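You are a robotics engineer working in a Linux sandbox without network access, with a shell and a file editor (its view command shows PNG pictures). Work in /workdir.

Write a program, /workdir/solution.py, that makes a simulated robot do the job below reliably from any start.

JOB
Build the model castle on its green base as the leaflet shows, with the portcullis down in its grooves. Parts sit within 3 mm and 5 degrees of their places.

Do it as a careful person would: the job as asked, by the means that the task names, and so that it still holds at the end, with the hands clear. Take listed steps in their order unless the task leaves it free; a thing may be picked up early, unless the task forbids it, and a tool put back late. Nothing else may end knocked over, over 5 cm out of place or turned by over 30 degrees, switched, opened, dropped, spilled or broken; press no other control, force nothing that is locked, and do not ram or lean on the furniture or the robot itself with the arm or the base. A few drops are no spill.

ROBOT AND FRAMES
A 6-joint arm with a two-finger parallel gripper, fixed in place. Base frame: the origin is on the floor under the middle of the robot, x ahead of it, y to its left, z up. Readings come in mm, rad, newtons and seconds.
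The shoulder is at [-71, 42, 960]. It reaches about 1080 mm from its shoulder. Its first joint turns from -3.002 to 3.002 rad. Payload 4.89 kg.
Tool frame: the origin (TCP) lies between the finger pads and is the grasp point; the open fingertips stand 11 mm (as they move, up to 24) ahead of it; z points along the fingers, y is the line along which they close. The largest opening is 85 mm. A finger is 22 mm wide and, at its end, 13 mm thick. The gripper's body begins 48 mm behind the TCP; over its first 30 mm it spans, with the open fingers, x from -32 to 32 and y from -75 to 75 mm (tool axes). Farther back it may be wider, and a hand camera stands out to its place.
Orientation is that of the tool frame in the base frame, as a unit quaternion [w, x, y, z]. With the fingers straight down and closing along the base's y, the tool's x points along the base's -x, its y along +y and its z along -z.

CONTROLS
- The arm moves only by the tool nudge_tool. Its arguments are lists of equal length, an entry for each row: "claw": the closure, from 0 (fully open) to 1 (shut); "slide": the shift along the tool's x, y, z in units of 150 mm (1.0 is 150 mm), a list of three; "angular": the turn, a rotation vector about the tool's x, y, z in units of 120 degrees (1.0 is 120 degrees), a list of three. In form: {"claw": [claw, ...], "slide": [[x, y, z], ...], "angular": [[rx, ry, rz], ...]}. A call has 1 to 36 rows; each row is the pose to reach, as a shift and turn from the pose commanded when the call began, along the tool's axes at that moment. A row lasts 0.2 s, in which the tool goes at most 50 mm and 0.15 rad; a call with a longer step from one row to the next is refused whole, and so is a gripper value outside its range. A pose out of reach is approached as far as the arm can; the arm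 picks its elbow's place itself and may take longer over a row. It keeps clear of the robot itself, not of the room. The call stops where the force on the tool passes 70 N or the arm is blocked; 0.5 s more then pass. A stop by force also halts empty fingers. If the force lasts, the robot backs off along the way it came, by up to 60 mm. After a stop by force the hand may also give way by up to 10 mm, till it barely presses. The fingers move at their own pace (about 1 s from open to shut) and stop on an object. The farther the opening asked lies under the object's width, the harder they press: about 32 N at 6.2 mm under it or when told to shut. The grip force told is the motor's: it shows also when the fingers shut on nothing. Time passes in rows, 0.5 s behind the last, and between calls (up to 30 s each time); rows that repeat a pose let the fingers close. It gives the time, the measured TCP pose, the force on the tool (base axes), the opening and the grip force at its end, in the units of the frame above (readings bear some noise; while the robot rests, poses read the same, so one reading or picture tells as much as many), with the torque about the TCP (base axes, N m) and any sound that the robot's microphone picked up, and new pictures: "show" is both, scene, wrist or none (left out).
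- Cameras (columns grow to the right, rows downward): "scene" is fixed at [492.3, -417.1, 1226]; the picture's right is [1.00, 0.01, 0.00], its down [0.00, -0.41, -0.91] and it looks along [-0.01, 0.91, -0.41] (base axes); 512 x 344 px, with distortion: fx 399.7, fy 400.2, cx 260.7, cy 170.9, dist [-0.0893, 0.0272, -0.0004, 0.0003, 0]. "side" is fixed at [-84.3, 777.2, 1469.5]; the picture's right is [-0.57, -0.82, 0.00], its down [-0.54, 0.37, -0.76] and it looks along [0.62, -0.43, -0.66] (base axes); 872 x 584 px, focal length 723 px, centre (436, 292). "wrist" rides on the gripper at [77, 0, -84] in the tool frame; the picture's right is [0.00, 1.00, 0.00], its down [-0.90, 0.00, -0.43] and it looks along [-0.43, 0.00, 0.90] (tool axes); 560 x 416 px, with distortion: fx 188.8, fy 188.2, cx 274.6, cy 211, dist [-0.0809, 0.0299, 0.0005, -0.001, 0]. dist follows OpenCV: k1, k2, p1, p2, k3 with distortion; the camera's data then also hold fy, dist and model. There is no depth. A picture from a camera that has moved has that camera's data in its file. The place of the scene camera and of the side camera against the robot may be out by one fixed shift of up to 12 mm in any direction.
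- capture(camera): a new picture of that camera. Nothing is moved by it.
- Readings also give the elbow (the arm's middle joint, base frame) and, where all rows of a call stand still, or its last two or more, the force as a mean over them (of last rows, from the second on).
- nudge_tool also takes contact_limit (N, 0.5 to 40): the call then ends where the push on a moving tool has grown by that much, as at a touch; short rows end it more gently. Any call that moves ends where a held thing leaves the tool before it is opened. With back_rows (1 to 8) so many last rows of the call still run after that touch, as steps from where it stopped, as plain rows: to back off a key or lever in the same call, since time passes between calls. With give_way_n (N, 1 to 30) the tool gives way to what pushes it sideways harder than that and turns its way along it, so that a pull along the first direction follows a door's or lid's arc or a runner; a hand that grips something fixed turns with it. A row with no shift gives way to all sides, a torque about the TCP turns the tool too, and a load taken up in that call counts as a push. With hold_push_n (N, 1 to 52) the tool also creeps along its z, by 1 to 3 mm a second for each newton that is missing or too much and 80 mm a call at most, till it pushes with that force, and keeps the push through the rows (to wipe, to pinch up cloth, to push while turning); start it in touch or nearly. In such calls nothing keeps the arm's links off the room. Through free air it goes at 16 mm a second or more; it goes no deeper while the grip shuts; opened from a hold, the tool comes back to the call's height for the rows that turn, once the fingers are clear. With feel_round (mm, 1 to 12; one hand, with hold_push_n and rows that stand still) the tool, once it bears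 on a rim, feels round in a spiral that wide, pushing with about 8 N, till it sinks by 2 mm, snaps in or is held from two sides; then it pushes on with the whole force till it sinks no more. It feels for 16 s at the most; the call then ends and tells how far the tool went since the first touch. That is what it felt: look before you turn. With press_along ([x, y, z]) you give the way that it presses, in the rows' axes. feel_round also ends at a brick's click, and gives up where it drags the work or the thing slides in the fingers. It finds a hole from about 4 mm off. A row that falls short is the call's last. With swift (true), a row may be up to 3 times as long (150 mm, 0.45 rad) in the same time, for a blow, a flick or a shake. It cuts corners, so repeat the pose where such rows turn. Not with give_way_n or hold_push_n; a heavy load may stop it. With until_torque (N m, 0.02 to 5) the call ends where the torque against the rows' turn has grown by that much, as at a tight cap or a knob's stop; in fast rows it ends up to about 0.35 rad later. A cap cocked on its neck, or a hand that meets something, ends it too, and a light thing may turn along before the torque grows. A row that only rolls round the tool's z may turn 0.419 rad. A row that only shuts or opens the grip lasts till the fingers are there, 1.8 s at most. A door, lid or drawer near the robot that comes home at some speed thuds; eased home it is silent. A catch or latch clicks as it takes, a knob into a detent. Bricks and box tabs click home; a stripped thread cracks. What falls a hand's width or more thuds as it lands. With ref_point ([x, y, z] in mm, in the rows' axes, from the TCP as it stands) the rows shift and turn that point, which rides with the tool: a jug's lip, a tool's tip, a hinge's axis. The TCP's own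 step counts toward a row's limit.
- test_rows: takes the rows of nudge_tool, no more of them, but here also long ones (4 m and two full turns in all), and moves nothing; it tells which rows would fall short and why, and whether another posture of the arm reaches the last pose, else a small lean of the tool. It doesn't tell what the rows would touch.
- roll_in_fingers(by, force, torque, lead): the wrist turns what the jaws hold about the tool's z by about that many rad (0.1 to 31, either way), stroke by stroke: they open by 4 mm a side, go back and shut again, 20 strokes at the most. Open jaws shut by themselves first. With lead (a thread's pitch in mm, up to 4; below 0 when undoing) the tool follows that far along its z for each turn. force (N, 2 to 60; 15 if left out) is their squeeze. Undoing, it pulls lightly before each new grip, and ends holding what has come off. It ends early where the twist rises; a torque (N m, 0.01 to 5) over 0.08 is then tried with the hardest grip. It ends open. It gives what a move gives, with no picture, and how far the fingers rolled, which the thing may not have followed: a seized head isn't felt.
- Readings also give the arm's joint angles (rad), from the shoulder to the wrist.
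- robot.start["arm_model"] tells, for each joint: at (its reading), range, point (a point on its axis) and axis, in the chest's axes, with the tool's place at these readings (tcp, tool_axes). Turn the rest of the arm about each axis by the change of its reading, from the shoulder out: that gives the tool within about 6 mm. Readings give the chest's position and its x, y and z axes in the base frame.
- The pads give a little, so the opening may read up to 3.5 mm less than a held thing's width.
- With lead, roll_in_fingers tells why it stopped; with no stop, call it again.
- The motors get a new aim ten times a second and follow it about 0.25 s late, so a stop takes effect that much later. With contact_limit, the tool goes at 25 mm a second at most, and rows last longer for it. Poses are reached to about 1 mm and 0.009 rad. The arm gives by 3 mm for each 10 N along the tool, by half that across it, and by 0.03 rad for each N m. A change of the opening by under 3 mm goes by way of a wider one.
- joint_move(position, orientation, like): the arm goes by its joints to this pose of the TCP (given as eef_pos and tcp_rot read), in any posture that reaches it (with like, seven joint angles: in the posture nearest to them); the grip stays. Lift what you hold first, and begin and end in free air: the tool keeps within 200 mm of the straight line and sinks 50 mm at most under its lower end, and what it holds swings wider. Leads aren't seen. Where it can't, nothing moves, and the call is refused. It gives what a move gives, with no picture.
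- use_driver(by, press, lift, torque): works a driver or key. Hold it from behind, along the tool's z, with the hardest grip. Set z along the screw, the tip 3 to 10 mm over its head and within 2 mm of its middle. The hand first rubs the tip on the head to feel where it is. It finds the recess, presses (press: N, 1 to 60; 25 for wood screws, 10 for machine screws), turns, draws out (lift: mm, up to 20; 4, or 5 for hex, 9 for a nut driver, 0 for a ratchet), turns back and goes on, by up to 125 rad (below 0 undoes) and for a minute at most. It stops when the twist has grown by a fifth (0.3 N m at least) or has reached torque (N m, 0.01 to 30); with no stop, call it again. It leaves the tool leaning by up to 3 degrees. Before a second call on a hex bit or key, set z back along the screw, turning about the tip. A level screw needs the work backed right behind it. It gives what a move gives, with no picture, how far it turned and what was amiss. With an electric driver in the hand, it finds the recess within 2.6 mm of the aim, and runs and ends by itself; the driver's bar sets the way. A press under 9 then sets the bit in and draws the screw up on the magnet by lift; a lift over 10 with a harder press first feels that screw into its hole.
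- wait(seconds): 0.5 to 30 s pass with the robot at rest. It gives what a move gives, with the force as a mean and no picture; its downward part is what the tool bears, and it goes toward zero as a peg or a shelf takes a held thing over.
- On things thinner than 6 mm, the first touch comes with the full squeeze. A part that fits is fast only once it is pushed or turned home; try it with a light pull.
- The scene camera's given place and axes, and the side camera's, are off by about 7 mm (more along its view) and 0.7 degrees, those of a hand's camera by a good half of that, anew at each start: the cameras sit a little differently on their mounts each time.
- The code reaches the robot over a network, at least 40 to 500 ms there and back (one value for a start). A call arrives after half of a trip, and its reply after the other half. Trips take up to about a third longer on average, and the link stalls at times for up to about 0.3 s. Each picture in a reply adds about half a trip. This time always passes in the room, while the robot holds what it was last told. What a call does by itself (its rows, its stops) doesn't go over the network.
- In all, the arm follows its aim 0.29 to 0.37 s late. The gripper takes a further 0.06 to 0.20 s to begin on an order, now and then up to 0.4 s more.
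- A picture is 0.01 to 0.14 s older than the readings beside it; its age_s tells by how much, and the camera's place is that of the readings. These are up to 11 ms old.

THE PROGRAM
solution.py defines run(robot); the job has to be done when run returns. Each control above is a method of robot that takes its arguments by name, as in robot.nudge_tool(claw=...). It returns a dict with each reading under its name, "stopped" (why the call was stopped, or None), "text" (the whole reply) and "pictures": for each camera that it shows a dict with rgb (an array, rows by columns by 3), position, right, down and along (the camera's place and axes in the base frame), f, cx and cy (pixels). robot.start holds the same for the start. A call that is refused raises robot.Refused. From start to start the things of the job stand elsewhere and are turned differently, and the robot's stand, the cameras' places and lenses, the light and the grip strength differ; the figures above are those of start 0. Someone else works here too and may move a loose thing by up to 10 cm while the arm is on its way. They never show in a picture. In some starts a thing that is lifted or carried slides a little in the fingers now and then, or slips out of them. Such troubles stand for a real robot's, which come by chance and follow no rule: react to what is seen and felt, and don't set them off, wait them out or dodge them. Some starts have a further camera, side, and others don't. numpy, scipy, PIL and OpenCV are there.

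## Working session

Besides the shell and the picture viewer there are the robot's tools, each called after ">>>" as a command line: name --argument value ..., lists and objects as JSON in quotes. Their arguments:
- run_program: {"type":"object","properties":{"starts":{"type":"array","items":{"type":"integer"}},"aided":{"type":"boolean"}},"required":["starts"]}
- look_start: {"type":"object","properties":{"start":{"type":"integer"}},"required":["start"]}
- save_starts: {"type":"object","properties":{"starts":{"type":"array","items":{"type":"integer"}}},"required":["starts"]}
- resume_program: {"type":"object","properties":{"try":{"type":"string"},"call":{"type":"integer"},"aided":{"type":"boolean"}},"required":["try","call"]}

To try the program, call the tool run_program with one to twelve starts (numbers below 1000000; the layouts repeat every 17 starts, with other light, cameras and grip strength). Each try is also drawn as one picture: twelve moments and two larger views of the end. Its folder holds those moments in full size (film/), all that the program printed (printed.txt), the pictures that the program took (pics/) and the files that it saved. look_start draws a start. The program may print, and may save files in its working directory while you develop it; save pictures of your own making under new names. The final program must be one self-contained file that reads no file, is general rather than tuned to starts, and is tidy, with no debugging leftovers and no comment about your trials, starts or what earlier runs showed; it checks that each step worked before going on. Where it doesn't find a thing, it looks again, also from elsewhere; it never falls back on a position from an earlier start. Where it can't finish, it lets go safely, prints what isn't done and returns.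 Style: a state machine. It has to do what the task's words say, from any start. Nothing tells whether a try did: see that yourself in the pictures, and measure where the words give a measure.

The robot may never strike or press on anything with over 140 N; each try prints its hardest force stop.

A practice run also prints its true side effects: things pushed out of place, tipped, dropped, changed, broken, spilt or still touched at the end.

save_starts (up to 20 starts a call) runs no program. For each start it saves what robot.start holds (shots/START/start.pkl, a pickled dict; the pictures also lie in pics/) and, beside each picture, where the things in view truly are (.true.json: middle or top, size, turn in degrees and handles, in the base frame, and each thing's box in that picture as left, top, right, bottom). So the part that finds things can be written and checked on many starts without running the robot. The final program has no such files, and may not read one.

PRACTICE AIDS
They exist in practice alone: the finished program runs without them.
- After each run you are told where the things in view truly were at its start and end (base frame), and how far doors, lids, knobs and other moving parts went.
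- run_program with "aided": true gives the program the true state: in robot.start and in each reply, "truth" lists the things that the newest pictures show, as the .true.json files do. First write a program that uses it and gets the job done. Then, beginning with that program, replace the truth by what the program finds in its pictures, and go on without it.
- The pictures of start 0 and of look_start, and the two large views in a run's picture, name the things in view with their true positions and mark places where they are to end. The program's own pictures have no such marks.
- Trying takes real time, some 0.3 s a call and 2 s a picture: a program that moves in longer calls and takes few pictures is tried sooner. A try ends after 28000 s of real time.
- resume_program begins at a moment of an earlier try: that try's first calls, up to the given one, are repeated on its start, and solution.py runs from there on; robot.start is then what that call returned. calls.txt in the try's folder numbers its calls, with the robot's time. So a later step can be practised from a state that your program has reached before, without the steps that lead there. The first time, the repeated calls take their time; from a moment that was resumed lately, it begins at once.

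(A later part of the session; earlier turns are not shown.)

```bash
cd /workdir/dev; cat src/45_hand.py src/50_base.py src/55_find.py
```

```text
# ---------------------------------------------------------------- the hand and its camera

MAT_COLOUR = (-0.16, -0.19)


def tip_ahead(opening):
    """How far the fingertips stand ahead of the TCP."""
    return math.sqrt(57.5 ** 2 - (opening / 2 - 5.7) ** 2) - 33


def mirrored(blocks):
    return [(half, np.array(profile, float) * [side, 1]) for half, profile in blocks for side in (1, -1)]


def outer_links(opening):
    """The links that drive the fingers, as blocks like those of hand_blocks."""
    face, tip = opening / 2, tip_ahead(opening)
    swing = 0.58 - math.asin((face - 5.7) / 57.5)
    y, z = 37.6 + 31.7 * math.cos(swing), -83.5 + 31.7 * math.sin(swing)
    return mirrored([(11, [(face + 20, tip - 51), (face + 31, tip - 47), (y, z + 4), (y, z - 7), (30, -90)])])


def hand_blocks(opening):
    """The hand as convex blocks, each a half width along the tool's x and a profile in its y and z."""
    face, tip = opening / 2, tip_ahead(opening)
    pad = [(face, tip), (face + 13, tip), (face + 13, tip - 38), (face, tip - 38)]
    finger = np.add((face, tip), [(5, -22), (14, -22), (31, -46), (31, -57), (2, -50)])
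    inner_link = [(face + 2, tip - 39), (face + 14, tip - 41), (20, -80), (6, -76)]
    palm = np.array([(-24.0, -56), (24, -56), (43, -80), (43, -150), (-43, -150), (-43, -80)])
    return mirrored([(11, pad), (13.5, finger), (19.5, inner_link)]) + outer_links(opening) + [(32, palm)]


@lru_cache
def hand_skin(opening):
    """Points over the hand, its camera and the arm's last link, in the tool's frame."""
    points = list(product((-64, -50, 50, 68, 85, 102), (-18, 0, 18), (-72, -95, -118)))
    points += [(50 * math.cos(a), 50 * math.sin(a), z) for a in np.arange(12) * math.pi / 6 for z in (-140, -175, -210)]
    tip, inner, outer = tip_ahead(opening), opening / 2 + 14, opening / 2 + 36
    front = tip - 27 - 0.22 * opening
    knuckles = mirrored([(5, [(inner, front), (outer, front), (outer, tip - 57), (inner, tip - 57)])])
    for half, profile in hand_blocks(opening) + knuckles:
        outline = np.vstack([profile] + [along_line(a, b, 6)[0] for a, b in zip(profile, np.roll(profile, 1, 0))])
        points += [(x, y, z) for x in np.linspace(-half, half, 5 if half > 5 else 3) for y, z in outline if z > -115]
    return np.array(points, float)


def bareness(tones, colours):
    """How surely each pixel shows a bare surface: smooth, and of one of these colours."""
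    tones = blur(tones, 1.1)
    miss = np.full(tones.shape[:2], 9, np.float32)
    for colour in colours:
        miss = np.minimum(miss, np.hypot(tones[..., 1] - colour[0], 0.7 * (tones[..., 2] - colour[1])))
    ripple = np.sqrt(blur((tones[..., 0] - blur(tones[..., 0], 1.5)) ** 2, 1.5))
    return np.clip((0.13 - miss) / 0.05, 0, 1) * np.clip((0.03 - ripple) / 0.018, 0, 1)


class Camera:
    """The hand camera. Its mount is known roughly at first, and exactly once it is calibrated."""

    def __init__(self, arm):
        self.arm, self.white, self.bare = arm, np.zeros(3, np.float32), []
        self.nominal = self.mount = inverse(arm.pose) @ View(arm.reply["pictures"]["wrist"]).pose

    def view(self, reply):
        """The hand camera's picture in a reply, with the hand masked out."""
        view = View(reply["pictures"]["wrist"])
        view.tool = pose(reply["eef_pos"], view.pose[:3, :3] @ self.nominal[:3, :3].T)
        view.pose = view.tool @ self.mount
        for half, profile in hand_blocks(reply["grip_width"]) + outer_links(FULL_OPENING):
            profile = np.maximum(profile, [-99, -100])
            outline = np.vstack([profile + (np.roll(profile, 1, 0) - profile) * t for t in (0, 0.33, 0.67)])
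            pixels = view.project(apply(view.tool, [(x, y, z) for x in (-half, 0, half) for y, z in outline]))
            fill_hull(view.clear, np.clip(pixels, -2000, 2000), 0)
        view.tones -= self.white
        view.free = bareness(view.tones, self.bare)
        margin = 17 if self.mount is self.nominal else 7
        view.clear = cv2.erode(view.clear, np.ones((margin, margin), np.uint8))
        return view

    def learn_colours(self, views, base):
        """Takes the base's pegs as white, and the colour round the base as the table's."""
        def colour(points):
            pixels = [view.project(apply(base.pose, points)) for view in views]
            return np.median(np.vstack([sample(v.tones, p)[v.shows(p)] for v, p in zip(views, pixels)]), axis=0)
        white = colour([(x + d, y, PLATE + 7) for x in (-85, 85) for y in (-60, 60) for d in (-2, 0, 2)])
        table = colour([(x, y, 0) for x in range(-200, 201, 8) for y in range(-90, 180, 8) if abs(x) > 140 or y > 115])
        self.white, self.bare = self.white + white, [(table - white)[1:], MAT_COLOUR]

    def look(self, *goals, **options):
        """Moves through the goals (or stays), and takes a picture at rest."""
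        if not self.arm.move(*(goals or [self.arm.pose]), rest=2, show="wrist", **options):
            self.arm.move(self.arm.pose, rest=1, show="wrist")
        return self.view(self.arm.reply)


IN_HAND = np.array([1.0, 0.5, 0.15, 0.01, 0.025, 0.012])  # freedom of a held part, in the tool's axes
SLID_IN_HAND = np.array([2.5, 0.7, 4, 0.015, 0.2, 0.03])


def ledges(view):
    """The picture's level edges, freed of light and shade."""
    tones = blur(view.tones * np.float32([1, 0.5, 0.5]), 0.7)
    rise = cv2.blur(np.linalg.norm(np.gradient(tones, axis=0), axis=2), (3, 1))
    rise /= blur(rise, 3) + 0.012
    return rise - blur(rise, 2.5)


class Load:
    """A part in the fingers. It rides with the hand camera, so it looks the same for as long as it doesn't slide."""

    def __init__(self, arm, part, view):
        self.arm, self.shape, self.width, self.squeeze = arm, part.shape, arm.opening, arm.squeeze
        self.gripped = self.in_hand = inverse(view.tool) @ part.pose
        outline = np.zeros_like(view.clear)
        for solid in part.shape.solids:
            fill_hull(outline, np.round(view.project(apply(part.pose, solid.corners))), 1)
        masks = cv2.erode(outline, np.ones((5, 5))), cv2.dilate(cv2.erode(outline, np.ones((1, 3))), np.ones((5, 1)))
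        self.pixels = [np.argwhere(mask * view.clear > 0)[:, ::-1] for mask in masks]
        self.patterns = [sample(image, pixels) for image, pixels in zip((grain(view), ledges(view)), self.pixels)]

    @property
    def part(self):
        return Thing(self.shape, self.arm.pose @ self.in_hand)

    @property
    def foot(self):
        return self.in_hand[:3, 3]

    @property
    def grip(self):
        return Grip(inverse(self.in_hand), self.width)

    @property
    def is_gone(self):
        return self.arm.opening < self.width - min(3.5, 0.6 * self.width)

    def likeness(self, view):
        """How well the part's pattern matches where it was, and at best higher or lower in the picture."""
        if len(self.pixels[0]) < 250:
            return 1.0, 0.0
        shifts, match = np.arange(-20, 21), 0
        for image, pixels, before in zip((grain(view), ledges(view)), self.pixels, self.patterns):
            now = sample(image, pixels + np.outer(shifts, [0, 1])[:, None])
            match = match + unit(now - now.mean(1, keepdims=True)) @ unit(before - before.mean()) / 2
        return match[abs(shifts) < 2].max(), match[abs(shifts) > 1].max()

    def track(self, view, others):
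        """Refits the part to the view, and returns whether it is still held as it was gripped."""
        held, slid = (Thing(self.shape, view.tool @ self.gripped) for _ in range(2))
        frame, (here, elsewhere) = view.tool[:3, :3], self.likeness(view)
        agreement = fit(held, [view], others, IN_HAND, frame, NARROW)
        firm = self.arm.squeeze > 0.6 * self.squeeze and here > max(elsewhere, 0.12)
        if not firm or here < 0.25:
            starts = [shifted(turned(slid.pose, frame[:, 1] * turn, view.tool[:3, 3]), -UP * drop)
                      for drop in (0, -6, 3, 6, 10, 14, 19) for turn in (0, -0.15, 0.15)]
            firm &= best_fit(slid, starts, [view], others, freedom=SLID_IN_HAND, frame=frame) < agreement + 0.1
        self.in_hand = inverse(view.tool) @ (held if firm else slid).pose
        log("  in hand" if firm else "  SLID", f"{agreement:.2f}", (self.in_hand - self.gripped)[:3, 3].round(1), (rotation_vector((self.in_hand @ inverse(self.gripped))[:3, :3]) / DEG).round(1), self.arm.squeeze, f"like {here:.2f} {elsewhere:.2f}")
        return firm


# ---------------------------------------------------------------- finding the base, and calibrating on it

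TABLE_GUESS = 740.0


def greenness(tones):
    return 0.25 * tones[..., 2] - 0.8 * tones[..., 1]


def find_base(views, around, span, step):
    """The pose at which the lawn's pattern best matches the views, and the match (1 is perfect)."""
    chart = Chart(upright(*around), (-span - 170,) * 2, (span + 170,) * 2, step)
    window = Chart(np.eye(4), (-170, -170), (170, 170), step)
    maps = [chart.flatten(view, view.tones, PLATE) for view in views]
    green = sum((greenness(tones) - np.median(greenness(view.tones))) * shown
                for (tones, shown), view in zip(maps, views))
    green = np.clip(green / (sum(shown for _, shown in maps) + 1e-3), 0.05, 0.4)
    best = None, -1.0
    for yaw in np.arange(-180, 180, 1.5 * step) * DEG:
        x, y, _ = (window.places(window.all_cells()) @ rotation(UP * yaw)).transpose(2, 0, 1)
        lawn = (abs(x) < 115) & (abs(y) < 90) & ((abs(x) > 85) | (abs(y) > 60)) & ((abs(x) > 16) | (y > 0))
        area = (abs(x) < 135) & (abs(y) < 110)
        pattern = ((lawn - lawn[area].mean()) * area).astype(np.float32)
        match = cv2.matchTemplate(green, pattern / np.linalg.norm(pattern), cv2.TM_CCORR)
        total, square = (cv2.matchTemplate(image, np.float32(area), cv2.TM_CCORR) for image in (green, green ** 2))
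        spread = np.sqrt(np.maximum(square - total ** 2 / area.sum(), 0) + 1e-3 * area.sum())
        _, score, _, cell = cv2.minMaxLoc(match / spread)
        if score > best[1]:
            best = upright(*(chart.places(cell) + [170, 170, 0]), yaw), score
    return best


def texture(tones, shown, scale):
    """The pattern at one scale, freed of shadows; at coarse scales that of the lawn."""
    def mean(image, sigma):
        return blur(image * shown, sigma) / (blur(shown, sigma) + 1e-3)
    plain = greenness(tones) if scale > 2.5 else tones[..., 0]
    pattern = mean(plain, scale) - mean(plain, 3 * scale)
    return pattern / np.sqrt(mean(pattern ** 2, 10) + 1e-5)


def calibrate(camera, views, base):
    """Adjusts the camera's mount and the base's height till the lawn and yard look the same in all views.

    Returns how alike they then look (1 is perfect).
    """
    likeness = 0.0
    for scale in (6, 6, 4, 4, 3, 3, 2, 2, 1.4, 1.4, 1, 1, 1):
        chart = Chart(base.pose, (-112, -87), (112, 87), 1.0)
        points = chart.places(chart.all_cells(), PLATE)
        flat = clearance(BASE.table, apply(inverse(base.pose), points.reshape(-1, 3)) + 4 * UP) > 3.9
        flat = cv2.erode(np.float32(flat.reshape(points.shape[:2])), np.ones((5, 5), np.uint8))
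        maps = [chart.flatten(view, view.tones, PLATE) for view in views]
        images = np.array([texture(tones, shown, scale) for tones, shown in maps])
        weights = np.array([cv2.erode(shown, np.ones((7, 7), np.uint8)) * flat for _, shown in maps])
        shares = weights / (weights.sum(0) + 1e-3)
        mean = (images * shares).sum(0)
        dy, dx = ((np.gradient(images, axis=axis) * shares).sum(0) for axis in (1, 2))
        rise = np.dstack([dx, dy, 0 * dx]) @ base.pose[:3, :3].T
        jacobian = []
        for view in views:
            ray, axes = points - view.eye, view.pose[:3, :3]
            across = rise - UP * ((rise * ray).sum(-1) / ray[..., 2])[..., None]
            jacobian.append(np.dstack([across @ axes, np.cross(ray, across) @ axes / 200, -across[..., 2]]))
        jacobian = np.array(jacobian)
        jacobian -= (jacobian * shares[..., None]).sum(0)
        rows = (jacobian * weights[..., None]).reshape(-1, 7)
        step = np.linalg.solve(rows.T @ rows + 20 / scale ** 2 * np.eye(7), rows.T @ (images - mean).ravel())
        camera.mount = camera.mount @ pose(step[:3], rotation(step[3:6] / 200))
        base.pose = shifted(base.pose, UP * step[6])
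        for view in views:
            view.pose = view.tool @ camera.mount
        likeness = float((mean ** 2 * weights).sum() / (images ** 2 * weights).sum())
    return likeness


# ---------------------------------------------------------------- finding parts

# For each material: its chroma (with the pegs as white) and how far it may be from that.
COLOURS = {"pale": (0.02, 0.03, 0.13), "slate": (0.05, 0.06, 0.14), "stone": (0.10, 0.12, 0.18),
           "wood": (0.36, 0.42, 0.25), "dark": (0.45, 0.33, 0.25), "brown": (0.58, 0.26, 0.25),
           "red": (1.4, 0.25, 0.95), "blue": (-0.6, -0.7, 0.5), "gold": (0.2, 0.3, 1.5), "lawn": (-0.1, 0.6, 0.6)}


def faces_seen(thing, view, others):
    """The pixels of the thing's skin, and which of them the view shows."""
    points, normals = thing.skin, thing.shape.skin_normal @ thing.pose[:3, :3].T
    facing = (unit(view.eye - points) * normals).sum(1) > 0.3
    return view.project(points), facing & in_sight(view, points + 0.5 * normals, [thing, *others])


def colour_match(thing, views, others=()):
    """How much of the thing's visible surface has its colour, in warmer or cooler light; each material counts."""
    wanted = np.array([COLOURS[m] for m in thing.shape.skin_material])
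    warmths = np.array([-0.2, -0.1, 0, 0.1])[:, None, None]
    seen, right = np.zeros(len(wanted)), np.zeros((len(warmths), len(wanted)))
    for view in views:
        pixels, shown = faces_seen(thing, view, others)
        chroma = np.mean([sample(view.tones, pixels + d) for d in product((-0.7, 0.7), repeat=2)], 0)[:, 1:]
        seen += shown
        right += shown * (np.linalg.norm(chroma - warmths - wanted[:, :2], axis=2) < wanted[:, 2])
    groups = [thing.shape.skin_material == m for m in set(thing.shape.skin_material)]
    return float(sum(right[:, g].sum(1) / math.sqrt(seen[g].sum() + 1) for g in groups).max()
                 / (sum(seen[g].sum() / math.sqrt(seen[g].sum() + 1) for g in groups) + 1))


def bare_share(thing, views, others=()):
    """How much of the thing's visible surface looks like bare table."""
    bare = [sample(view.free, pixels)[shown] for view in views for pixels, shown in [faces_seen(thing, view, others)]]
    return float(sum(part.sum() for part in bare) / (sum(map(len, bare)) + 15))


def best_views(thing, views, count=5):
    """The nearest views that show most of the thing."""
    points = thing.skin[::7]
    shown = [view for view in views if view.shows(view.project(points)).mean() > 0.6]
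    return sorted(shown, key=lambda view: np.linalg.norm(view.eye - thing.middle))[:count]


def template(shape, rest):
    """What a resting shape should leave on the charts: (kind of plane, height, points, values) for each."""
    points, ways, weights = shape.edges(apply(inverse(rest), (0.1, 0.2, 5000)))
    points, ways = apply(rest, points), ways @ rest[:3, :3].T
    weights = weights * np.hypot(ways[:, 0], ways[:, 1]) ** 2 * np.where(points[:, 2] < 1.5, 0.25, 1)
    heights = (np.round(points[:, 2] / 3) * 3).astype(int)
    levels = sorted(set(heights), key=lambda h: -weights[heights == h].sum())[:3]
    values = -weights * np.exp(2j * np.arctan2(ways[:, 1], ways[:, 0])) / weights[np.isin(heights, levels)].sum()
    terms = [(edge_plane, h, points[heights == h], values[heights == h]) for h in levels]
    span = np.arange(-shape.reach - 35, shape.reach + 35, 2.0)
    for height in (6, 6 * round(apply(rest, shape.corners)[:, 2].max() * 0.11)):
        grid = np.array([(x, y, height) for x in span for y in span])
        distance = clearance(shape.hull, apply(inverse(rest), grid))
        inside, ring = distance < -0.5, (distance > 4) & (distance < 10)
        values = 0.2 * (inside / max(inside.sum(), 1) - ring / max(ring.sum(), 1))
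        terms.append((filled_plane, height, grid[inside | ring], values[inside | ring]))
    return terms


class Scan:
    """Scores every place and turn of a shape against what several views show of the table."""

    def __init__(self, chart, views):
        self.chart, self.views, self.spectra = chart, views, {}
        self.size = tuple(next_fast_len(n + 40) for n in chart.size[::-1])

    def spectrum(self, kind, height):
        if (kind, height) not in self.spectra:
            plane = blur(kind(self.chart, self.views, height), 0.7)
            plane = plane if plane.ndim == 2 else plane[..., 0] + np.complex64(1j) * plane[..., 1]
            self.spectra[kind, height] = fft2(plane, self.size)
        return self.spectra[kind, height]

    def peaks(self, terms, yaws, count, allowed, apart=16):
        """The poses at which a template scores best, with their scores."""
        best, best_yaw = np.zeros((2, *allowed.shape), np.float32)
        for yaw in yaws:
            spectrum = 0
            for kind, height, points, values in terms:
                cells = np.round(apply(upright(0, 0, 0, yaw), points)[:, :2] / self.chart.step).astype(int)
                kernel = np.zeros(self.size, np.complex64)
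                np.add.at(kernel, (cells[:, 1], cells[:, 0]), values * np.exp(2j * yaw * (kind is edge_plane)))
                spectrum = spectrum + self.spectrum(kind, height) * fft2(kernel).conj()
            score = ifft2(spectrum).real[:best.shape[0], :best.shape[1]] * allowed
            best_yaw[score > best] = yaw
            best = np.maximum(best, score)
        found = []
        for _ in range(count):
            _, score, _, cell = cv2.minMaxLoc(best)
            found.append((upright(*self.chart.places(cell), heading(self.chart.origin) + best_yaw[cell[::-1]]), score))
            cv2.circle(best, cell, round(apart / self.chart.step), 0, -1)
        return found

    def leaflets(self):
        """The leaflets behind the chart's middle, found by the whole line of their foot or by its right end."""
        boards, allowed = [], self.chart.all_cells()[..., 1] > 0.5 * self.chart.size[1]
        for length, count in ((446, 3), (190, 8)):
            points = np.array([(x, y, 0.0) for x in range(-length, 25, 2) for y in range(-10, 13, 2)])
            beyond, y = abs(points[:, 0] + 211) - 211, points[:, 1]
            zones = [(beyond < 0) & (y > 0), (beyond < 0) & (y < 0),
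                     (abs(beyond + 12) < 12) & (y > 0), (beyond > 2) & (y > 0)]
            values = sum(sign * zone / zone.sum() for sign, zone in zip((0.3, -0.3, 0.2, -0.2), zones))
            terms = [(kind, 0, points, values) for kind in (filled_plane, paper_plane)]
            peaks = self.peaks(terms, np.arange(-14, 15) * DEG, count, allowed, apart=40)
            boards += [Thing(LEAFLET, place) for place, _ in peaks]
        agreement = {board: fit(board, self.views, widths=(4, 3, 2, 1)) for board in boards}
        for board in (board for board in boards if 0.5 < agreement[board] < 0.7):
            starts = [board.pose @ upright(x, 0, 0) for x in (0, -60, -40, -20, 20, 40, 60)]
            agreement[board] = best_fit(board, starts, self.views, widths=(4, 3, 2, 1))
        found = []
        for board in sorted(boards, key=agreement.get, reverse=True):
            log("leaflet", apply(inverse(self.chart.origin), board.pose[:3, 3]).round(), round(agreement[board], 2), quiet=True)
            if agreement[board] > 0.68 and all(gap(board.pose, other.pose) > 400 for other in found):
                found.append(board)
        return found

    def parts(self, shape, count, known, rests=(np.eye(4),), level=0.0):
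        """Up to count things of this shape, apart from the known things, that rest in one of these ways on a level."""
        heights = relief(self.chart, known)
        allowed = (distance_to(heights > level + 1, self.chart) > 6) & (heights > level - 1)
        guesses, merits, found = [], {}, []
        for rest in rests if allowed.any() else ():
            terms = [(kind, height + level, points, values) for kind, height, points, values in template(shape, rest)]
            period = shape.turn if tilt(rest) < 0.01 else 2 * math.pi
            yaws = np.linspace(0, period, max(1, round(period * shape.reach / 3.5)), endpoint=False)
            guesses += [(score, Thing(shape, shifted(place @ rest, UP * level)))
                        for place, score in self.peaks(terms, yaws, 70, allowed)]
        for rank, (score, thing) in enumerate(sorted(guesses, key=lambda pair: -pair[0])):
            if score < 0.2 or (rank > count + 2 and sum(merits[one] > 0.97 for one in found) == count):
                break
            views = best_views(thing, self.views)
            if fit(thing, views, known) > 0.45 and colour_match(thing, views, known) > 0.4:
                merits[thing] = refit(thing, views, known) + 0.2 * colour_match(thing, views, known) + 0.2 * score
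                found = best_apart(merits, 0.88, count, known)
        log("  ", shape.name, [(round(merits[t], 2), t in found) for t in sorted(merits, key=merits.get, reverse=True)[:count + 2]], quiet=True)
        return found

    @cached_property
    def surface(self):
        return surface(self.chart, self.views)

    def facets(self, skyline, count=6):
        """The frames of the largest patches of surface that stand out over a map of heights."""
        heights, agreement = self.surface
        known = np.maximum(cv2.dilate(skyline, np.ones((7, 7))), 4)
        new = cv2.morphologyEx(np.uint8((agreement > 0.3) & (heights > known + 4)), cv2.MORPH_OPEN, np.ones((3, 3)))
        total, labels = cv2.connectedComponents(new, connectivity=4)
        patches = sorted((labels == label for label in range(1, total)), key=lambda mask: -(agreement[mask] ** 2).sum())
        cells = self.chart.all_cells()
        return [facet(self.chart.places(cells[mask], heights[mask]), agreement[mask]) for mask in patches[:count]]

    def propped(self, shape, known, skyline):
        """Things of this shape that seem to lie on other things or to lean against them."""
        for frame, rest, turn in product(self.facets(skyline), rests_of(shape), np.arange(4) * math.pi / 2):
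            top = apply(rest, shape.skin[shape.skin_normal @ rest[2, :3] > 0.7]).mean(0)
            thing = Thing(shape, frame @ upright(0, 0, 0, turn) @ shifted(rest, -top))
            views = best_views(thing, self.views)
            if colour_match(thing, views, known) > 0.4:
                agreement = fit(thing, views, known, PROPPED, widths=(3.5, 2.5, 1.5, 0.9))
                if agreement > 0.68 and thing.bottom > self.chart.origin[2, 3] - 3:
                    yield thing


def refit(thing, views, others):
    """Fits a resting thing, also trying the poses that its rows of merlons could be mistaken for."""
    starts = [thing.pose]
    if thing.shape in (LONG_WALL, SHORT_WALL, LINTEL, PIER):
        starts += [thing.pose @ upright(x, 0, 0) for x in (-13, -6, 6, 13)]
    if thing.shape is PIER:
        starts += [thing.pose @ upright(x, 0, 0, math.pi) for x in (-8, 0, 8)]
    if thing.shape is BATTLEMENT and abs(thing.pose[2, 2]) > 0.5:
        starts += [thing.pose @ upright(0, 0, 0, a * DEG) for a in (15, 30)]
    starts = [start for start in starts if abs(Thing(thing.shape, start).bottom - thing.bottom) < 1]
    return best_fit(thing, starts, views, others)


def rests_of(shape):
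    """The poses in which a shape can rest: upright first, then fallen."""
    return [resting(shape, rotation(np.array(turn) * DEG)) for turn in [(0, 0, 0), *FALLS[shape]]]


def support(thing, views, others):
    """Fits the thing, and returns by how many pixels' worth its edges show better than they would by chance."""
    agreement = fit(thing, views, others) - 0.5 * bare_share(thing, views, others)
    return (agreement - 0.5) * sum(edge_profiles(thing, view, others)[2].sum() for view in views)


def rivals(thing):
    """The thing in each way that it could rest on its spot, square to how it seems to rest."""
    x, y, _ = thing.pose[:3, np.argmin(abs(thing.pose[2, :2]))]
    spot = (*thing.middle[:2], thing.bottom)
    return [Thing(thing.shape, upright(*spot, math.atan2(y, x) + turn * DEG) @ rest)
            for rest in rests_of(thing.shape) for turn in (0, 90, 180, 270)]


def overlap(thing, other):
    """Whether two things would have to reach into each other by more than their pegs."""
    if np.linalg.norm(thing.middle - other.middle) > thing.shape.reach + other.shape.reach:
        return False
    return any(clearance(a.shape.hull, apply(inverse(a.pose) @ b.pose, b.shape.core)).min() < -1.4
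               for a, b in ((thing, other), (other, thing)))


def best_apart(merits, least, count, known):
    """Up to count of the best things, with more than the least merit, that are clear of the known and each other."""
    found = []
    for thing in sorted(merits, key=merits.get, reverse=True):
        if merits[thing] > least and len(found) < count and not any(overlap(thing, one) for one in known + found):
            found.append(thing)
    return found
```

```bash
cd /workdir/dev; cat src/60_scene.py src/65_plan.py
```

```text
# ---------------------------------------------------------------- what is known of the table

FINDING_ORDER = (CONE, SHORT_DRUM, TURRET, TALL_DRUM, KEEP, PORTCULLIS, BATTLEMENT, ROOF, LINTEL, LONG_WALL, PIER,
                 SHORT_WALL)
SURE = 75  # the support at which a find counts
UNLIKELY = 0.85  # the share of its support that counts for a part on its head, or propped on other things

ON_PEG = np.array([1.5, 1.5, 0.4, 0.012, 0.012, 0.04])  # freedom of a seated part
OFF_PEG = np.array([2, 2, 2, 0.03, 0.03, 0.05])  # and of one that may not be
# The share of these that is left to thin parts, whose grooves or flat foot hold them in the ways that hardly show.
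NO_ROLL = (1, 1, 1, 0.15, 1, 1)
SHARES = {PORTCULLIS: (0.1, 0.1, 1, 0.05, 0.05, 0.05), LINTEL: NO_ROLL, LONG_WALL: NO_ROLL, SHORT_WALL: NO_ROLL}


class Scene:
    """The base with what is built on it, the loose parts, and everything that is to be left alone."""

    def __init__(self, base):
        self.base, self.slots = base, castle_plan()
        self.loose, self.fixed, self.holder = [], [], None
        self.blocked = []  # poses that the tool was kept from reaching
        self.frame = base.pose  # where the base stood at first
        self.chart = Chart(base.pose, (-520, -180), (400, 460), 2.0)
        self.table = base.pose[2, 3]
        self.clutter = np.zeros(self.chart.size[::-1], np.float32)  # heights of things that belong to no model
        self.table_top = np.zeros(self.chart.size[::-1], np.uint8)

    @property
    def built(self):
        return [slot.part for slot in self.slots if slot.part]

    @property
    def things(self):
        return [self.base, *self.built, *self.loose, *self.fixed]

    def place_of(self, slot):
        """Where a slot's part is to go, given the play of the parts that bear it."""
        bearers = [(under.part.pose, self.base.pose @ under.seat, UP * under.shape.height)
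                   for under in slot.on if under.part]
        play = [apply(found, top) - apply(planned, top) for found, planned, top in bearers]
        return shifted(self.base.pose @ slot.seat, sum(play) / max(len(play), 1) * LEVEL)

    def missing(self, shape):
        """How many parts of this shape are neither built in nor found."""
        wanted = sum(slot.shape is shape and not slot.part for slot in self.slots)
        return wanted - sum(part.shape is shape for part in self.loose)

    def find_in_holder(self, scan):
        """Looks for the holder with the portcullis in it."""
        known = self.others(self.holder)
        for both in scan.parts(PORTCULLIS_IN_HOLDER, 1, known):
            holder, part = Thing(HOLDER, both.pose), Thing(PORTCULLIS, shifted(both.pose, UP * HOLDER_FLOOR))
            if support(Thing(PORTCULLIS, part.pose), best_views(part, scan.views), [holder, *known]) > SURE:
                self.fixed = [thing for thing in self.fixed if thing is not self.holder] + [holder]
                self.holder = holder
                self.loose.append(part)

    def find_standing(self, scan):
        """Looks for all parts as they are laid out."""
        for shape in FINDING_ORDER:
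            if shape is PORTCULLIS:
                self.find_in_holder(scan)
            else:
                self.loose += scan.parts(shape, self.missing(shape), self.things)

    def find_fallen(self, scan, shape, guesses):
        """Looks for missing parts of a shape in any pose: at the guesses, on table and base, and on other things."""
        known = self.things
        for level in (0, PLATE):
            guesses = guesses + scan.parts(shape, self.missing(shape), known, rests_of(shape), level)
        merits = {thing: UNLIKELY if thing.pose[2, 2] < -0.7 else 1.0
                  for guess in guesses for thing in [Thing(shape, guess.pose), *rivals(guess)]}
        merits.update((thing, UNLIKELY) for thing in scan.propped(shape, known, np.maximum(*self.heights(scan.chart))))
        for thing in merits:
            merits[thing] *= support(thing, best_views(thing, scan.views), known)
        log("  confirm", shape.name, [(round(tilt(t.pose) / DEG), *apply(inverse(self.base.pose), t.middle).round().astype(int).tolist(), round(merits[t])) for t in sorted(merits, key=merits.get, reverse=True)[:9]])
        self.loose += best_apart(merits, SURE, self.missing(shape), known)

    def moved(self, views):
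        """The loose parts in whose places the views show bare table."""
        near = [part for part in self.loose if min(np.linalg.norm(view.eye - part.middle) for view in views) < 330]
        return [part for part in near if bare_share(part, best_views(part, views), self.others(part)) > 0.45]

    def review(self, scan, sought):
        """Brings the loose parts up to date: the sought one and those that no longer fit are looked for anew."""
        doubtful, moved = [], self.moved(scan.views)
        for part in self.loose:
            views = [view for view in best_views(part, scan.views) if np.linalg.norm(view.eye - part.middle) < 330]
            trial = Thing(part.shape, part.pose)
            if len(views) > 1 and part not in moved:
                if part is not sought and best_fit(trial, [part.pose], views, self.others(part)) > 0.66:
                    part.pose = trial.pose
                else:
                    doubtful.append(part)
        self.loose = [part for part in self.loose if part not in doubtful + moved]
        if self.missing(PORTCULLIS):
            self.find_in_holder(scan)
        for shape in filter(self.missing, FINDING_ORDER):
            self.find_fallen(scan, shape, [part for part in doubtful if part.shape is shape])
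        for part in doubtful:
            if self.missing(part.shape) and not any(overlap(part, other) for other in self.loose):
                self.loose.append(part)

    def map_the_rest(self, views):
        """Maps the part of the table that the kit stands on, and the small things that no model explains."""
        outline = self.chart.cells(np.vstack([thing.corners for thing in [self.base, *self.loose]]))
        fill_hull(self.table_top, outline, 1)
        planes = [carved_plane(self.chart, views, height) for height in range(3, 76, 9)]
        solid = np.cumprod(planes, axis=0, dtype=np.uint8)
        known = distance_to(relief(self.chart, self.things) > 1, self.chart) < 9
        count, labels, boxes, _ = cv2.connectedComponentsWithStats(
            cv2.morphologyEx(solid[0] * ~known, cv2.MORPH_OPEN, np.ones((4, 4), np.uint8)))
        heights = cv2.dilate(solid.sum(0, dtype=np.float32) * 9, np.ones((3, 3), np.uint8))
        self.clutter[:] = 0
        for label in range(1, count):
            blob = labels == label
            if boxes[label, cv2.CC_STAT_AREA] * self.chart.step ** 2 < 9000 and heights[blob].max() > 20:
                self.clutter[blob] = heights[blob]

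    def heights(self, chart, without=None):
        """The height of the known things, and of the clutter, over each cell of a chart."""
        return (relief(chart, [thing for thing in self.things if thing is not without]),
                sample(self.clutter, self.chart.cells(chart.places(chart.all_cells()))))

    def skyline(self, floor=0.0):
        """A function that tells how far points must rise to be over all that is near them, and floor over the table."""
        near = cv2.getStructuringElement(cv2.MORPH_ELLIPSE, (15, 15))
        heights = np.maximum(cv2.dilate(np.maximum(*self.heights(self.chart)), near), floor) + self.table
        return lambda points: sample(heights, self.chart.cells(points)) - points[:, 2]

    def chart_around(self, place, span, step):
        x, y, _ = apply(inverse(self.chart.origin), place)
        return Chart(self.chart.origin, (x - span, y - span), (x + span, y + span), step)

    def others(self, *things):
        return [thing for thing in self.things if thing not in things]

    def refit_castle(self, views, others=(), **options):
        """Fits the base, with all that is built on it, to the views; returns the agreement."""
        return fit(self.base, views, [*self.loose, *others], riders=self.built, **options)

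    def move_castle(self, to):
        motion = to @ inverse(self.base.pose)
        for thing in [self.base, *self.built]:
            thing.pose = motion @ thing.pose

    def uncovered(self):
        """The slots whose parts are built in and have nothing over them."""
        built = [slot for slot in self.slots if slot.part]
        return [slot for slot in built
                if not any(gap(slot.seat, other.seat) < 42 and other.seat[2, 3] > slot.seat[2, 3] for other in built)]

    def is_seated(self, slot, views):
        """Measures a built-in part in the views, and returns whether it sits in its place."""
        part, others, seat = slot.part, self.others(slot.part), self.base.pose @ slot.seat
        free, share = Thing(part.shape, part.pose), SHARES.get(part.shape, 1)
        starts = [shifted(part.pose, UP * height) for height in (0, 4, 7.5)]
        agreement = best_fit(free, starts, views, others, freedom=OFF_PEG * share, frame=seat[:3, :3])
        off = inverse(seat) @ free.pose
        distance = np.linalg.norm(apply(off, part.shape.middle) - part.shape.middle)
        angle = math.hypot(tilt(off), wrap(heading(off), part.shape.turn) if part.shape.turn else 0)
        seated = agreement > 0.55 + 0.6 * bare_share(free, views, others) and distance < 3 and angle < 5 * DEG
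        log("  placed" if seated else "  NOTE off", part.shape.name, round(agreement, 2), ((free.middle - apply(seat, part.shape.middle)) @ self.base.pose[:3, :3]).round(1), round(angle / DEG, 1))
        if seated:
            fit(part, views, others, ON_PEG * share, seat[:3, :3], NARROW)
        else:
            part.pose = free.pose
        return seated


# ---------------------------------------------------------------- choosing grips and ways

@dataclass
class Pinch:
    """Where an upright shape is held: its width and height there, and how far the fingertips reach past that."""
    width: float
    height: float
    depth: float
    offsets: tuple = (0,)
    yaws: tuple = (0,)


PINCHES = {KEEP: Pinch(42, 54, 14, (0, -12, 12)), TALL_DRUM: Pinch(40, 36, 14), SHORT_DRUM: Pinch(41, 21, 14),
           LONG_WALL: Pinch(14, 24, 13, (0, -20, 20, -45, 45)), SHORT_WALL: Pinch(14, 24, 13, (0, -15, 15, -30, 30)),
           PIER: Pinch(18, 36, 14, (0, -5, 5, -15, 15), (0, math.pi)), PORTCULLIS: Pinch(4, 38, 14),
           LINTEL: Pinch(24, 12, 9, (0, -15, 15, -30, 30)), BATTLEMENT: Pinch(45, 9, 6.3), CONE: Pinch(44, 9, 6.3),
           ROOF: Pinch(48, 9, 6.3), TURRET: Pinch(22, 17, 12)}
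POINTED = (CONE, TURRET)  # these can't be held by their ends
LEANS = np.array([0, -8, 8, -16, 16, -24, 24, -32, 32, -40, 40, -48, 48, -55, 55]) * DEG


@dataclass
class Grip:
    """The tool's pose in a part's frame, and the part's width between the fingers."""
    tool: np.ndarray
    width: float
    cost: float = 0.0


@dataclass
class Stance:
    """A pose of the tool at a part, with the opening at which it comes and goes."""
    tool: np.ndarray
    opening: float
    cost: float


NO_STANCE = Stance(np.eye(4), 0, math.inf)
cost_of = attrgetter("cost")


@lru_cache
def grips(shape):
    """The ways to hold an upright shape. A leaning hand holds it nearer the pads' low edge, to clear the table."""
    pinch, found = PINCHES[shape], []
    hand = hand_skin(round(pinch.width + 4))
    for yaw, offset, lean, shorter in product(pinch.yaws, pinch.offsets, LEANS, (0, 5) if pinch.depth > 10 else (0,)):
        for aside in (0, 5):
            deepest = (pinch.height - 2.5 - (11 - aside) * abs(math.sin(lean))) / math.cos(lean)
            depth = min(pinch.depth - shorter, deepest)
            contact = downward((offset, 0, pinch.height), yaw) @ pose(axes=rotation([0, lean, 0]))
            tool = contact @ pose((math.copysign(aside, lean), 0, depth - tip_ahead(pinch.width)))
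            if depth > 3.8 and clearance(shape.table, apply(tool, hand)).min() > 1:
                found.append(Grip(tool, pinch.width, 4 * abs(lean) + abs(offset) / 30 + aside / 5 + shorter / 5))
                break
    return sorted(found, key=cost_of)


def quarter_turns(shape, axes, angles=(-math.pi / 2, math.pi / 2)):
    """The quarter turns of a resting shape about its level axes that the fingers can span: axis, angle, new axes."""
    spans = np.ptp(shape.corners, axis=0)
    return [(axis, angle, rotation(axes[:, axis] * angle) @ axes) for axis in range(2 if shape in POINTED else 3)
            for angle in angles if abs(axes[2, axis]) < 0.1 and spans[axis] < FULL_OPENING - 4]


def turns_to_stand(shape, axes, limit=2):
    """How many quarter turns set a resting shape on its foot, or so nearly that it settles there."""
    if axes[2, 2] > 0.8:
        return 0
    further = [turns_to_stand(shape, new, limit - 1) for _, _, new in quarter_turns(shape, axes) if limit]
    return 1 + min(further, default=math.inf)


def squared(shape, axes):
    """The axes nearest to these with which the shape rests on a level surface."""
    up = max([*np.eye(3), *-np.eye(3), *(rest[2, :3] for rest in rests_of(shape))], key=axes[2].dot)
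    return axes @ rotation(turn_onto(up, axes[2]))


def pad_cover(face, tips):
    """How fully a pad bears on a face, given by its points, for each place of the fingertip (both in x and z)."""
    off = face - tips[:, None]
    return np.minimum(((abs(off[..., 0]) < 9.5) & (abs(off[..., 1] + 17) < 14)).sum(1) / min(len(face), 14), 1)


def turning_grips(shape, axes, axis, angle):
    """The ways to hold a resting shape across one of its axes, aslant, so that the hand can turn it by the angle.

    Those that are deep, near the middle and have the camera on top are preferred.
    """
    rests = [resting(shape, axes), resting(shape, rotation(axes[:, axis] * angle) @ axes)]
    low, high = shape.corners[:, axis].min(), shape.corners[:, axis].max()
    faces = [shape.skin[abs(shape.skin[:, axis] - end) < 1.5] for end in (low, high)]
    width, across = high - low, np.eye(3)[axis]
    length = max(np.diag(np.ptp(shape.corners, axis=0) * (1 - across)), key=sum)
    hand = hand_skin(round(width + 3)) - UP * tip_ahead(width)
    tips = np.array(list(product(np.arange(-shape.reach, shape.reach, 2.0), repeat=2)))
    for side, bias in product((-1, 1), np.array([-7, 0, 7] if angle else [-40, -20, 0, 20, 40]) * DEG):
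        ahead = rotation(across * (bias - angle / 2)) @ -axes[2]
        frame = pose(shape.middle + across * ((low + high) / 2 - shape.middle[axis]),
                     np.c_[np.cross(side * across, ahead), side * across, ahead])
        bare = 1 - np.minimum(*(pad_cover(apply(inverse(frame), face)[:, ::2], tips) for face in faces))
        lowest = np.minimum(*(apply(rest @ frame, hand)[:, 2].min() + tips @ (rest @ frame)[2, :3:2] for rest in rests))
        usable, taken = np.flatnonzero((bare < 0.75) & (lowest > 1.6)), set()
        awkward = 8 * abs(bias) + 3 * (axes[2] @ frame[:3, 0] < -0.3)
        for offset, depth in product((0, -0.17, 0.17, -0.35, 0.35), (10, -6)):
            misses = 4 * bare + np.linalg.norm(tips - [0, depth] - offset * length @ frame[:3, :3:2], axis=1) / 25
            for i in usable[np.argsort(misses[usable])[:40]]:
                tip = frame @ pose((tips[i, 0], 0, tips[i, 1]))
                if clearance(shape.hull, apply(tip, hand)).min() > 1:
                    if i not in taken:
                        cost = 4 * bare[i] + np.linalg.norm(tips[i] - [0, 10]) / 10 + awkward
                        yield Grip(tip @ pose(-UP * tip_ahead(width)), width, cost)
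                    taken.add(i)
                    break


def righting_grips(shape, axes):
    """The grips that turn a fallen shape nearer to standing, best first, each with the axes that it then has."""
    pairs = [(grip, new) for axis, angle, new in quarter_turns(shape, axes)
             if turns_to_stand(shape, new, 1) < turns_to_stand(shape, axes)
             for grip in turning_grips(shape, axes, axis, angle)]
    return sorted(pairs, key=lambda pair: pair[0].cost)


def lifting_grips(shape, axes):
    """The grips by which a fallen shape can be moved as it lies, each with its axes."""
    return [(grip, axes) for axis, _, _ in quarter_turns(shape, axes, [0])
            for grip in turning_grips(shape, axes, axis, 0)]


def symmetries(shape):
    period = shape.turn or 15 * DEG
    return [upright(0, 0, 0, period * k) for k in range(round(2 * math.pi / period))]


class Room:
    """How much level room there is round points near a place: to the known things, and to the clutter."""
    LEVELS = np.r_[0:140:4, 140:281:20]

    def __init__(self, scene, place, without=None):
        self.chart, self.table, self.skyline = scene.chart_around(place, 240, 1.5), scene.table, scene.skyline()
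        self.blocked = scene.blocked
        self.fields = np.array([[distance_to(heights > level, self.chart) for level in self.LEVELS]
                                for heights in scene.heights(self.chart, without)], np.float16)

    def around(self, points):
        x, y = np.clip(np.round(self.chart.cells(points)), 0, self.chart.size[0] - 1).astype(int).T
        level = np.searchsorted(self.LEVELS, points[:, 2] - self.table - 1.5) - 1
        return np.where(level < 0, 0, self.fields[:, np.maximum(level, 0), y, x]).min(1).astype(float)

    def stance(self, tool, width, via=(0, 0, 0)):
        """How good the tool's pose is for closing or opening the fingers on a part of this width."""
        arm, best = Posture(tool), NO_STANCE
        if not (arm.is_possible and reachable(shifted(tool, UP * 70)) and -tool[2, 2] > math.cos(MAX_LEAN)) \
                or self.skyline(arm.underside()).max() > 0:
            return best
        strain = 0.3 * (arm.roll / 2) ** 2 + 2 * (abs(arm.roll) > 2.7) + max(0, arm.stretch - 785) / 12
        strain += 8 * sum(gap(tool, other) < 10 and angle_between(tool, other) < 20 * DEG for other in self.blocked)
        for margin in (11, 7.5, 4.5, 2):
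            opening = min(FULL_OPENING, round(width + 2 * margin))
            known, clutter = self.around(apply(tool, hand_skin(opening)))
            if np.any(via):
                known = min(known, self.around(apply(shifted(tool, via), hand_skin(round(width))))[0])
            cost = strain + 22 / min(margin, known + 0.01) + 10 / max(min(clutter, 15), 2)
            if known > 1.4 and cost <= best.cost:
                best = Stance(tool, opening, cost)
            if min(known, clutter) > margin:
                break
        return best

    def best_stance(self, place, shape, grip, via=(0, 0, 0)):
        """The best stance for this grip on a shape at a place, among the turns that leave the shape as it is."""
        return min((self.stance(place @ turn @ grip.tool, grip.width, via) for turn in symmetries(shape)), key=cost_of)


@dataclass
class Errand:
    """A part to fetch, and how. With a rest, it is first to be set down again, resting so."""
    part: Thing
    pick: Stance
    width: float
    cost: float
    rest: np.ndarray = None
    views: list = field(default_factory=list)


DETOUR = 18.0  # the cost of setting a part down and gripping it anew


def plan_errand(scene, parts, slot):
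    """The best way to take one of the parts: straight to the slot, or else to a better place and pose on the table."""
    place, shape = scene.place_of(slot), slot.shape
    room, via = Room(scene, place[:3, 3]), scene.base.pose[:3, :3] @ slot.via
    place_costs = [room.best_stance(place, shape, grip, via).cost for grip in grips(shape)]
    detour = min(place_costs) + DETOUR
    errands = [Errand(parts[0], NO_STANCE, 0, math.inf)]
    for part in parts:
        room, way = Room(scene, part.middle, without=part), gap(part.pose, place) / 80
        axes = squared(shape, part.pose[:3, :3])
        if turns_to_stand(shape, axes):
            for grip, new in righting_grips(shape, axes) + lifting_grips(shape, axes):
                pick = room.stance(part.pose @ grip.tool, grip.width)
                cost = way + grip.cost + pick.cost + detour + DETOUR * turns_to_stand(shape, new)
                errands.append(Errand(part, pick, grip.width, cost, resting(shape, new)))
            continue
        for grip, place_cost in zip(grips(shape), place_costs):
            cost = way + grip.cost + min(place_cost, detour)
            if cost < min(map(cost_of, errands)):
                pick, rest = room.best_stance(part.pose, shape, grip), np.eye(4) if place_cost > detour else None
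                errands.append(Errand(part, pick, grip.width, cost + pick.cost, rest))
    return min(errands, key=cost_of)


def plan_clearing(scene, part):
    """An errand, if there is one, that moves the nearest of a part's loose neighbours out of the way."""
    gaps = {other: clearance(other.shape.hull, apply(inverse(other.pose), part.skin)).min()
            for other in scene.loose if other is not part and other.shape is not PORTCULLIS}
    for other in sorted((other for other in gaps if gaps[other] < 45), key=gaps.get):
        slot = next(slot for slot in scene.slots if slot.shape is other.shape and not slot.part)
        errand = plan_errand(scene, [other], slot)
        if errand.cost < math.inf:
            return errand if errand.rest is not None else replace(errand, rest=np.eye(4))
    return None


def free_spots(scene, part, count):
    """The roomiest spots on the table that are near a part and well within reach."""
    places = scene.chart.places(scene.chart.all_cells())
    room = distance_to((np.maximum(*scene.heights(scene.chart)) > 1) | (scene.table_top == 0), scene.chart)
    merit = np.minimum(room, part.shape.reach + 35) - 0.05 * np.linalg.norm(places - part.middle, axis=2) \
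        - 0.3 * np.maximum(np.linalg.norm((places - FIRST_AXIS) * LEVEL, axis=2) - 680, 0) - 999 * (room < 12)
    for _ in range(count):
        cell = cv2.minMaxLoc(merit)[3]
        yield scene.chart.places(cell)
        cv2.circle(merit, cell, 25, -999, -1)


def plan_set_down(scene, load, rest, urgent):
    """The stance and the place for putting the held part down, resting so: on a free spot, if urgent a near one."""
    part, grip = load.part, load.grip
    if part.shape is PORTCULLIS and scene.holder:
        place = shifted(scene.holder.pose, UP * HOLDER_FLOOR)
        stance = Room(scene, place[:3, 3]).best_stance(place, PORTCULLIS, grip)
        return stance, stance.tool @ load.in_hand
    below = np.r_[part.middle[:2], scene.table]
    spots = [below] if urgent and sample(scene.table_top, scene.chart.cells(below)) else []
    hand = np.vstack([hand_skin(round(grip.width)), hand_skin(min(FULL_OPENING, round(grip.width + 22)))])
    spare = max(0, 2.0 - apply(rest @ grip.tool, hand)[:, 2].min())
    onward, choices = righting_grips(part.shape, rest[:3, :3]), [(NO_STANCE, rest)]
    for spot in [*spots, *free_spots(scene, part, 4 if urgent else 8)]:
        room = Room(scene, spot)
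        for turn in np.arange(-180, 180, 15) * DEG:
            place = upright(*spot, heading(part.pose @ inverse(rest)) + turn) @ rest
            stance = room.stance(shifted(place @ grip.tool, UP * spare), grip.width)
            free = room.around(apply(place, part.shape.skin) + 3 * UP).min()
            if free > 2.5 and stance.cost < math.inf:
                effort = (np.linalg.norm(spot - below) + 60 * abs(turn)) * (0.2 if urgent else 0.003)
                next_costs = (g.cost + room.stance(place @ g.tool, g.width).cost for g, _ in onward[:12])
                effort += next(filter(math.isfinite, next_costs), 99 * bool(onward))
                choices.append((Stance(stance.tool, stance.opening, stance.cost + 60 / min(free, 30) + effort), place))
    return min(choices, key=lambda choice: choice[0].cost)


def plan_way(scene, start, goal, body, floor, margin, inland=0.0):
    """Poses over everything from above start to above goal, for the points of body (in the tool's frame).

    The body stays floor over the table and margin over things. The way bends round the leaflets where that keeps it
    lower, but only so far as it stays inland of the kit's border.
    """
    skyline, border, ways = scene.skyline(floor - margin), distance_to(scene.table_top == 0, scene.chart), []
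    for end, back in product((start, goal), (0, 90, 180)):
        bend = shifted(end, -back * scene.chart.origin[:3, 1])
        poses = [start, *(between(start, bend, 14) + between(bend, goal, 14) if back else between(start, goal, 14))]
        rises = [max(0, skyline(apply(p, body)).max() + margin, skyline(Posture(p).underside()).max() + 8)
                 for p in poses]
        needs = np.array([p[2, 3] for p in poses]) + rises
        needs = np.minimum(np.maximum.accumulate(needs), np.maximum.accumulate(needs[::-1])[::-1])
        along = np.r_[0, np.cumsum([gap(p, q) + 60 * angle_between(p, q) for p, q in zip(poses, poses[1:])])]
        levels = (needs - 0.6 * np.abs(along[:, None] - along)).max(1)
        poses = [shifted(p, UP * (level - p[2, 3])) for p, level in zip(poses, levels)]
        drawn_in = max(gap(p, within_reach(p)) for p in poses)
        outward = max(0, inland - sample(border, scene.chart.cells(bend[:3, 3]))) if back else 0
        ways.append((levels.max() + 0.25 * along[-1] + 8 * (drawn_in + outward)
                     + 1000 * (not all(reachable(within_reach(p)) for p in poses)), poses))
    return [within_reach(p) for p in min(ways, key=lambda way: way[0])[1]]
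```

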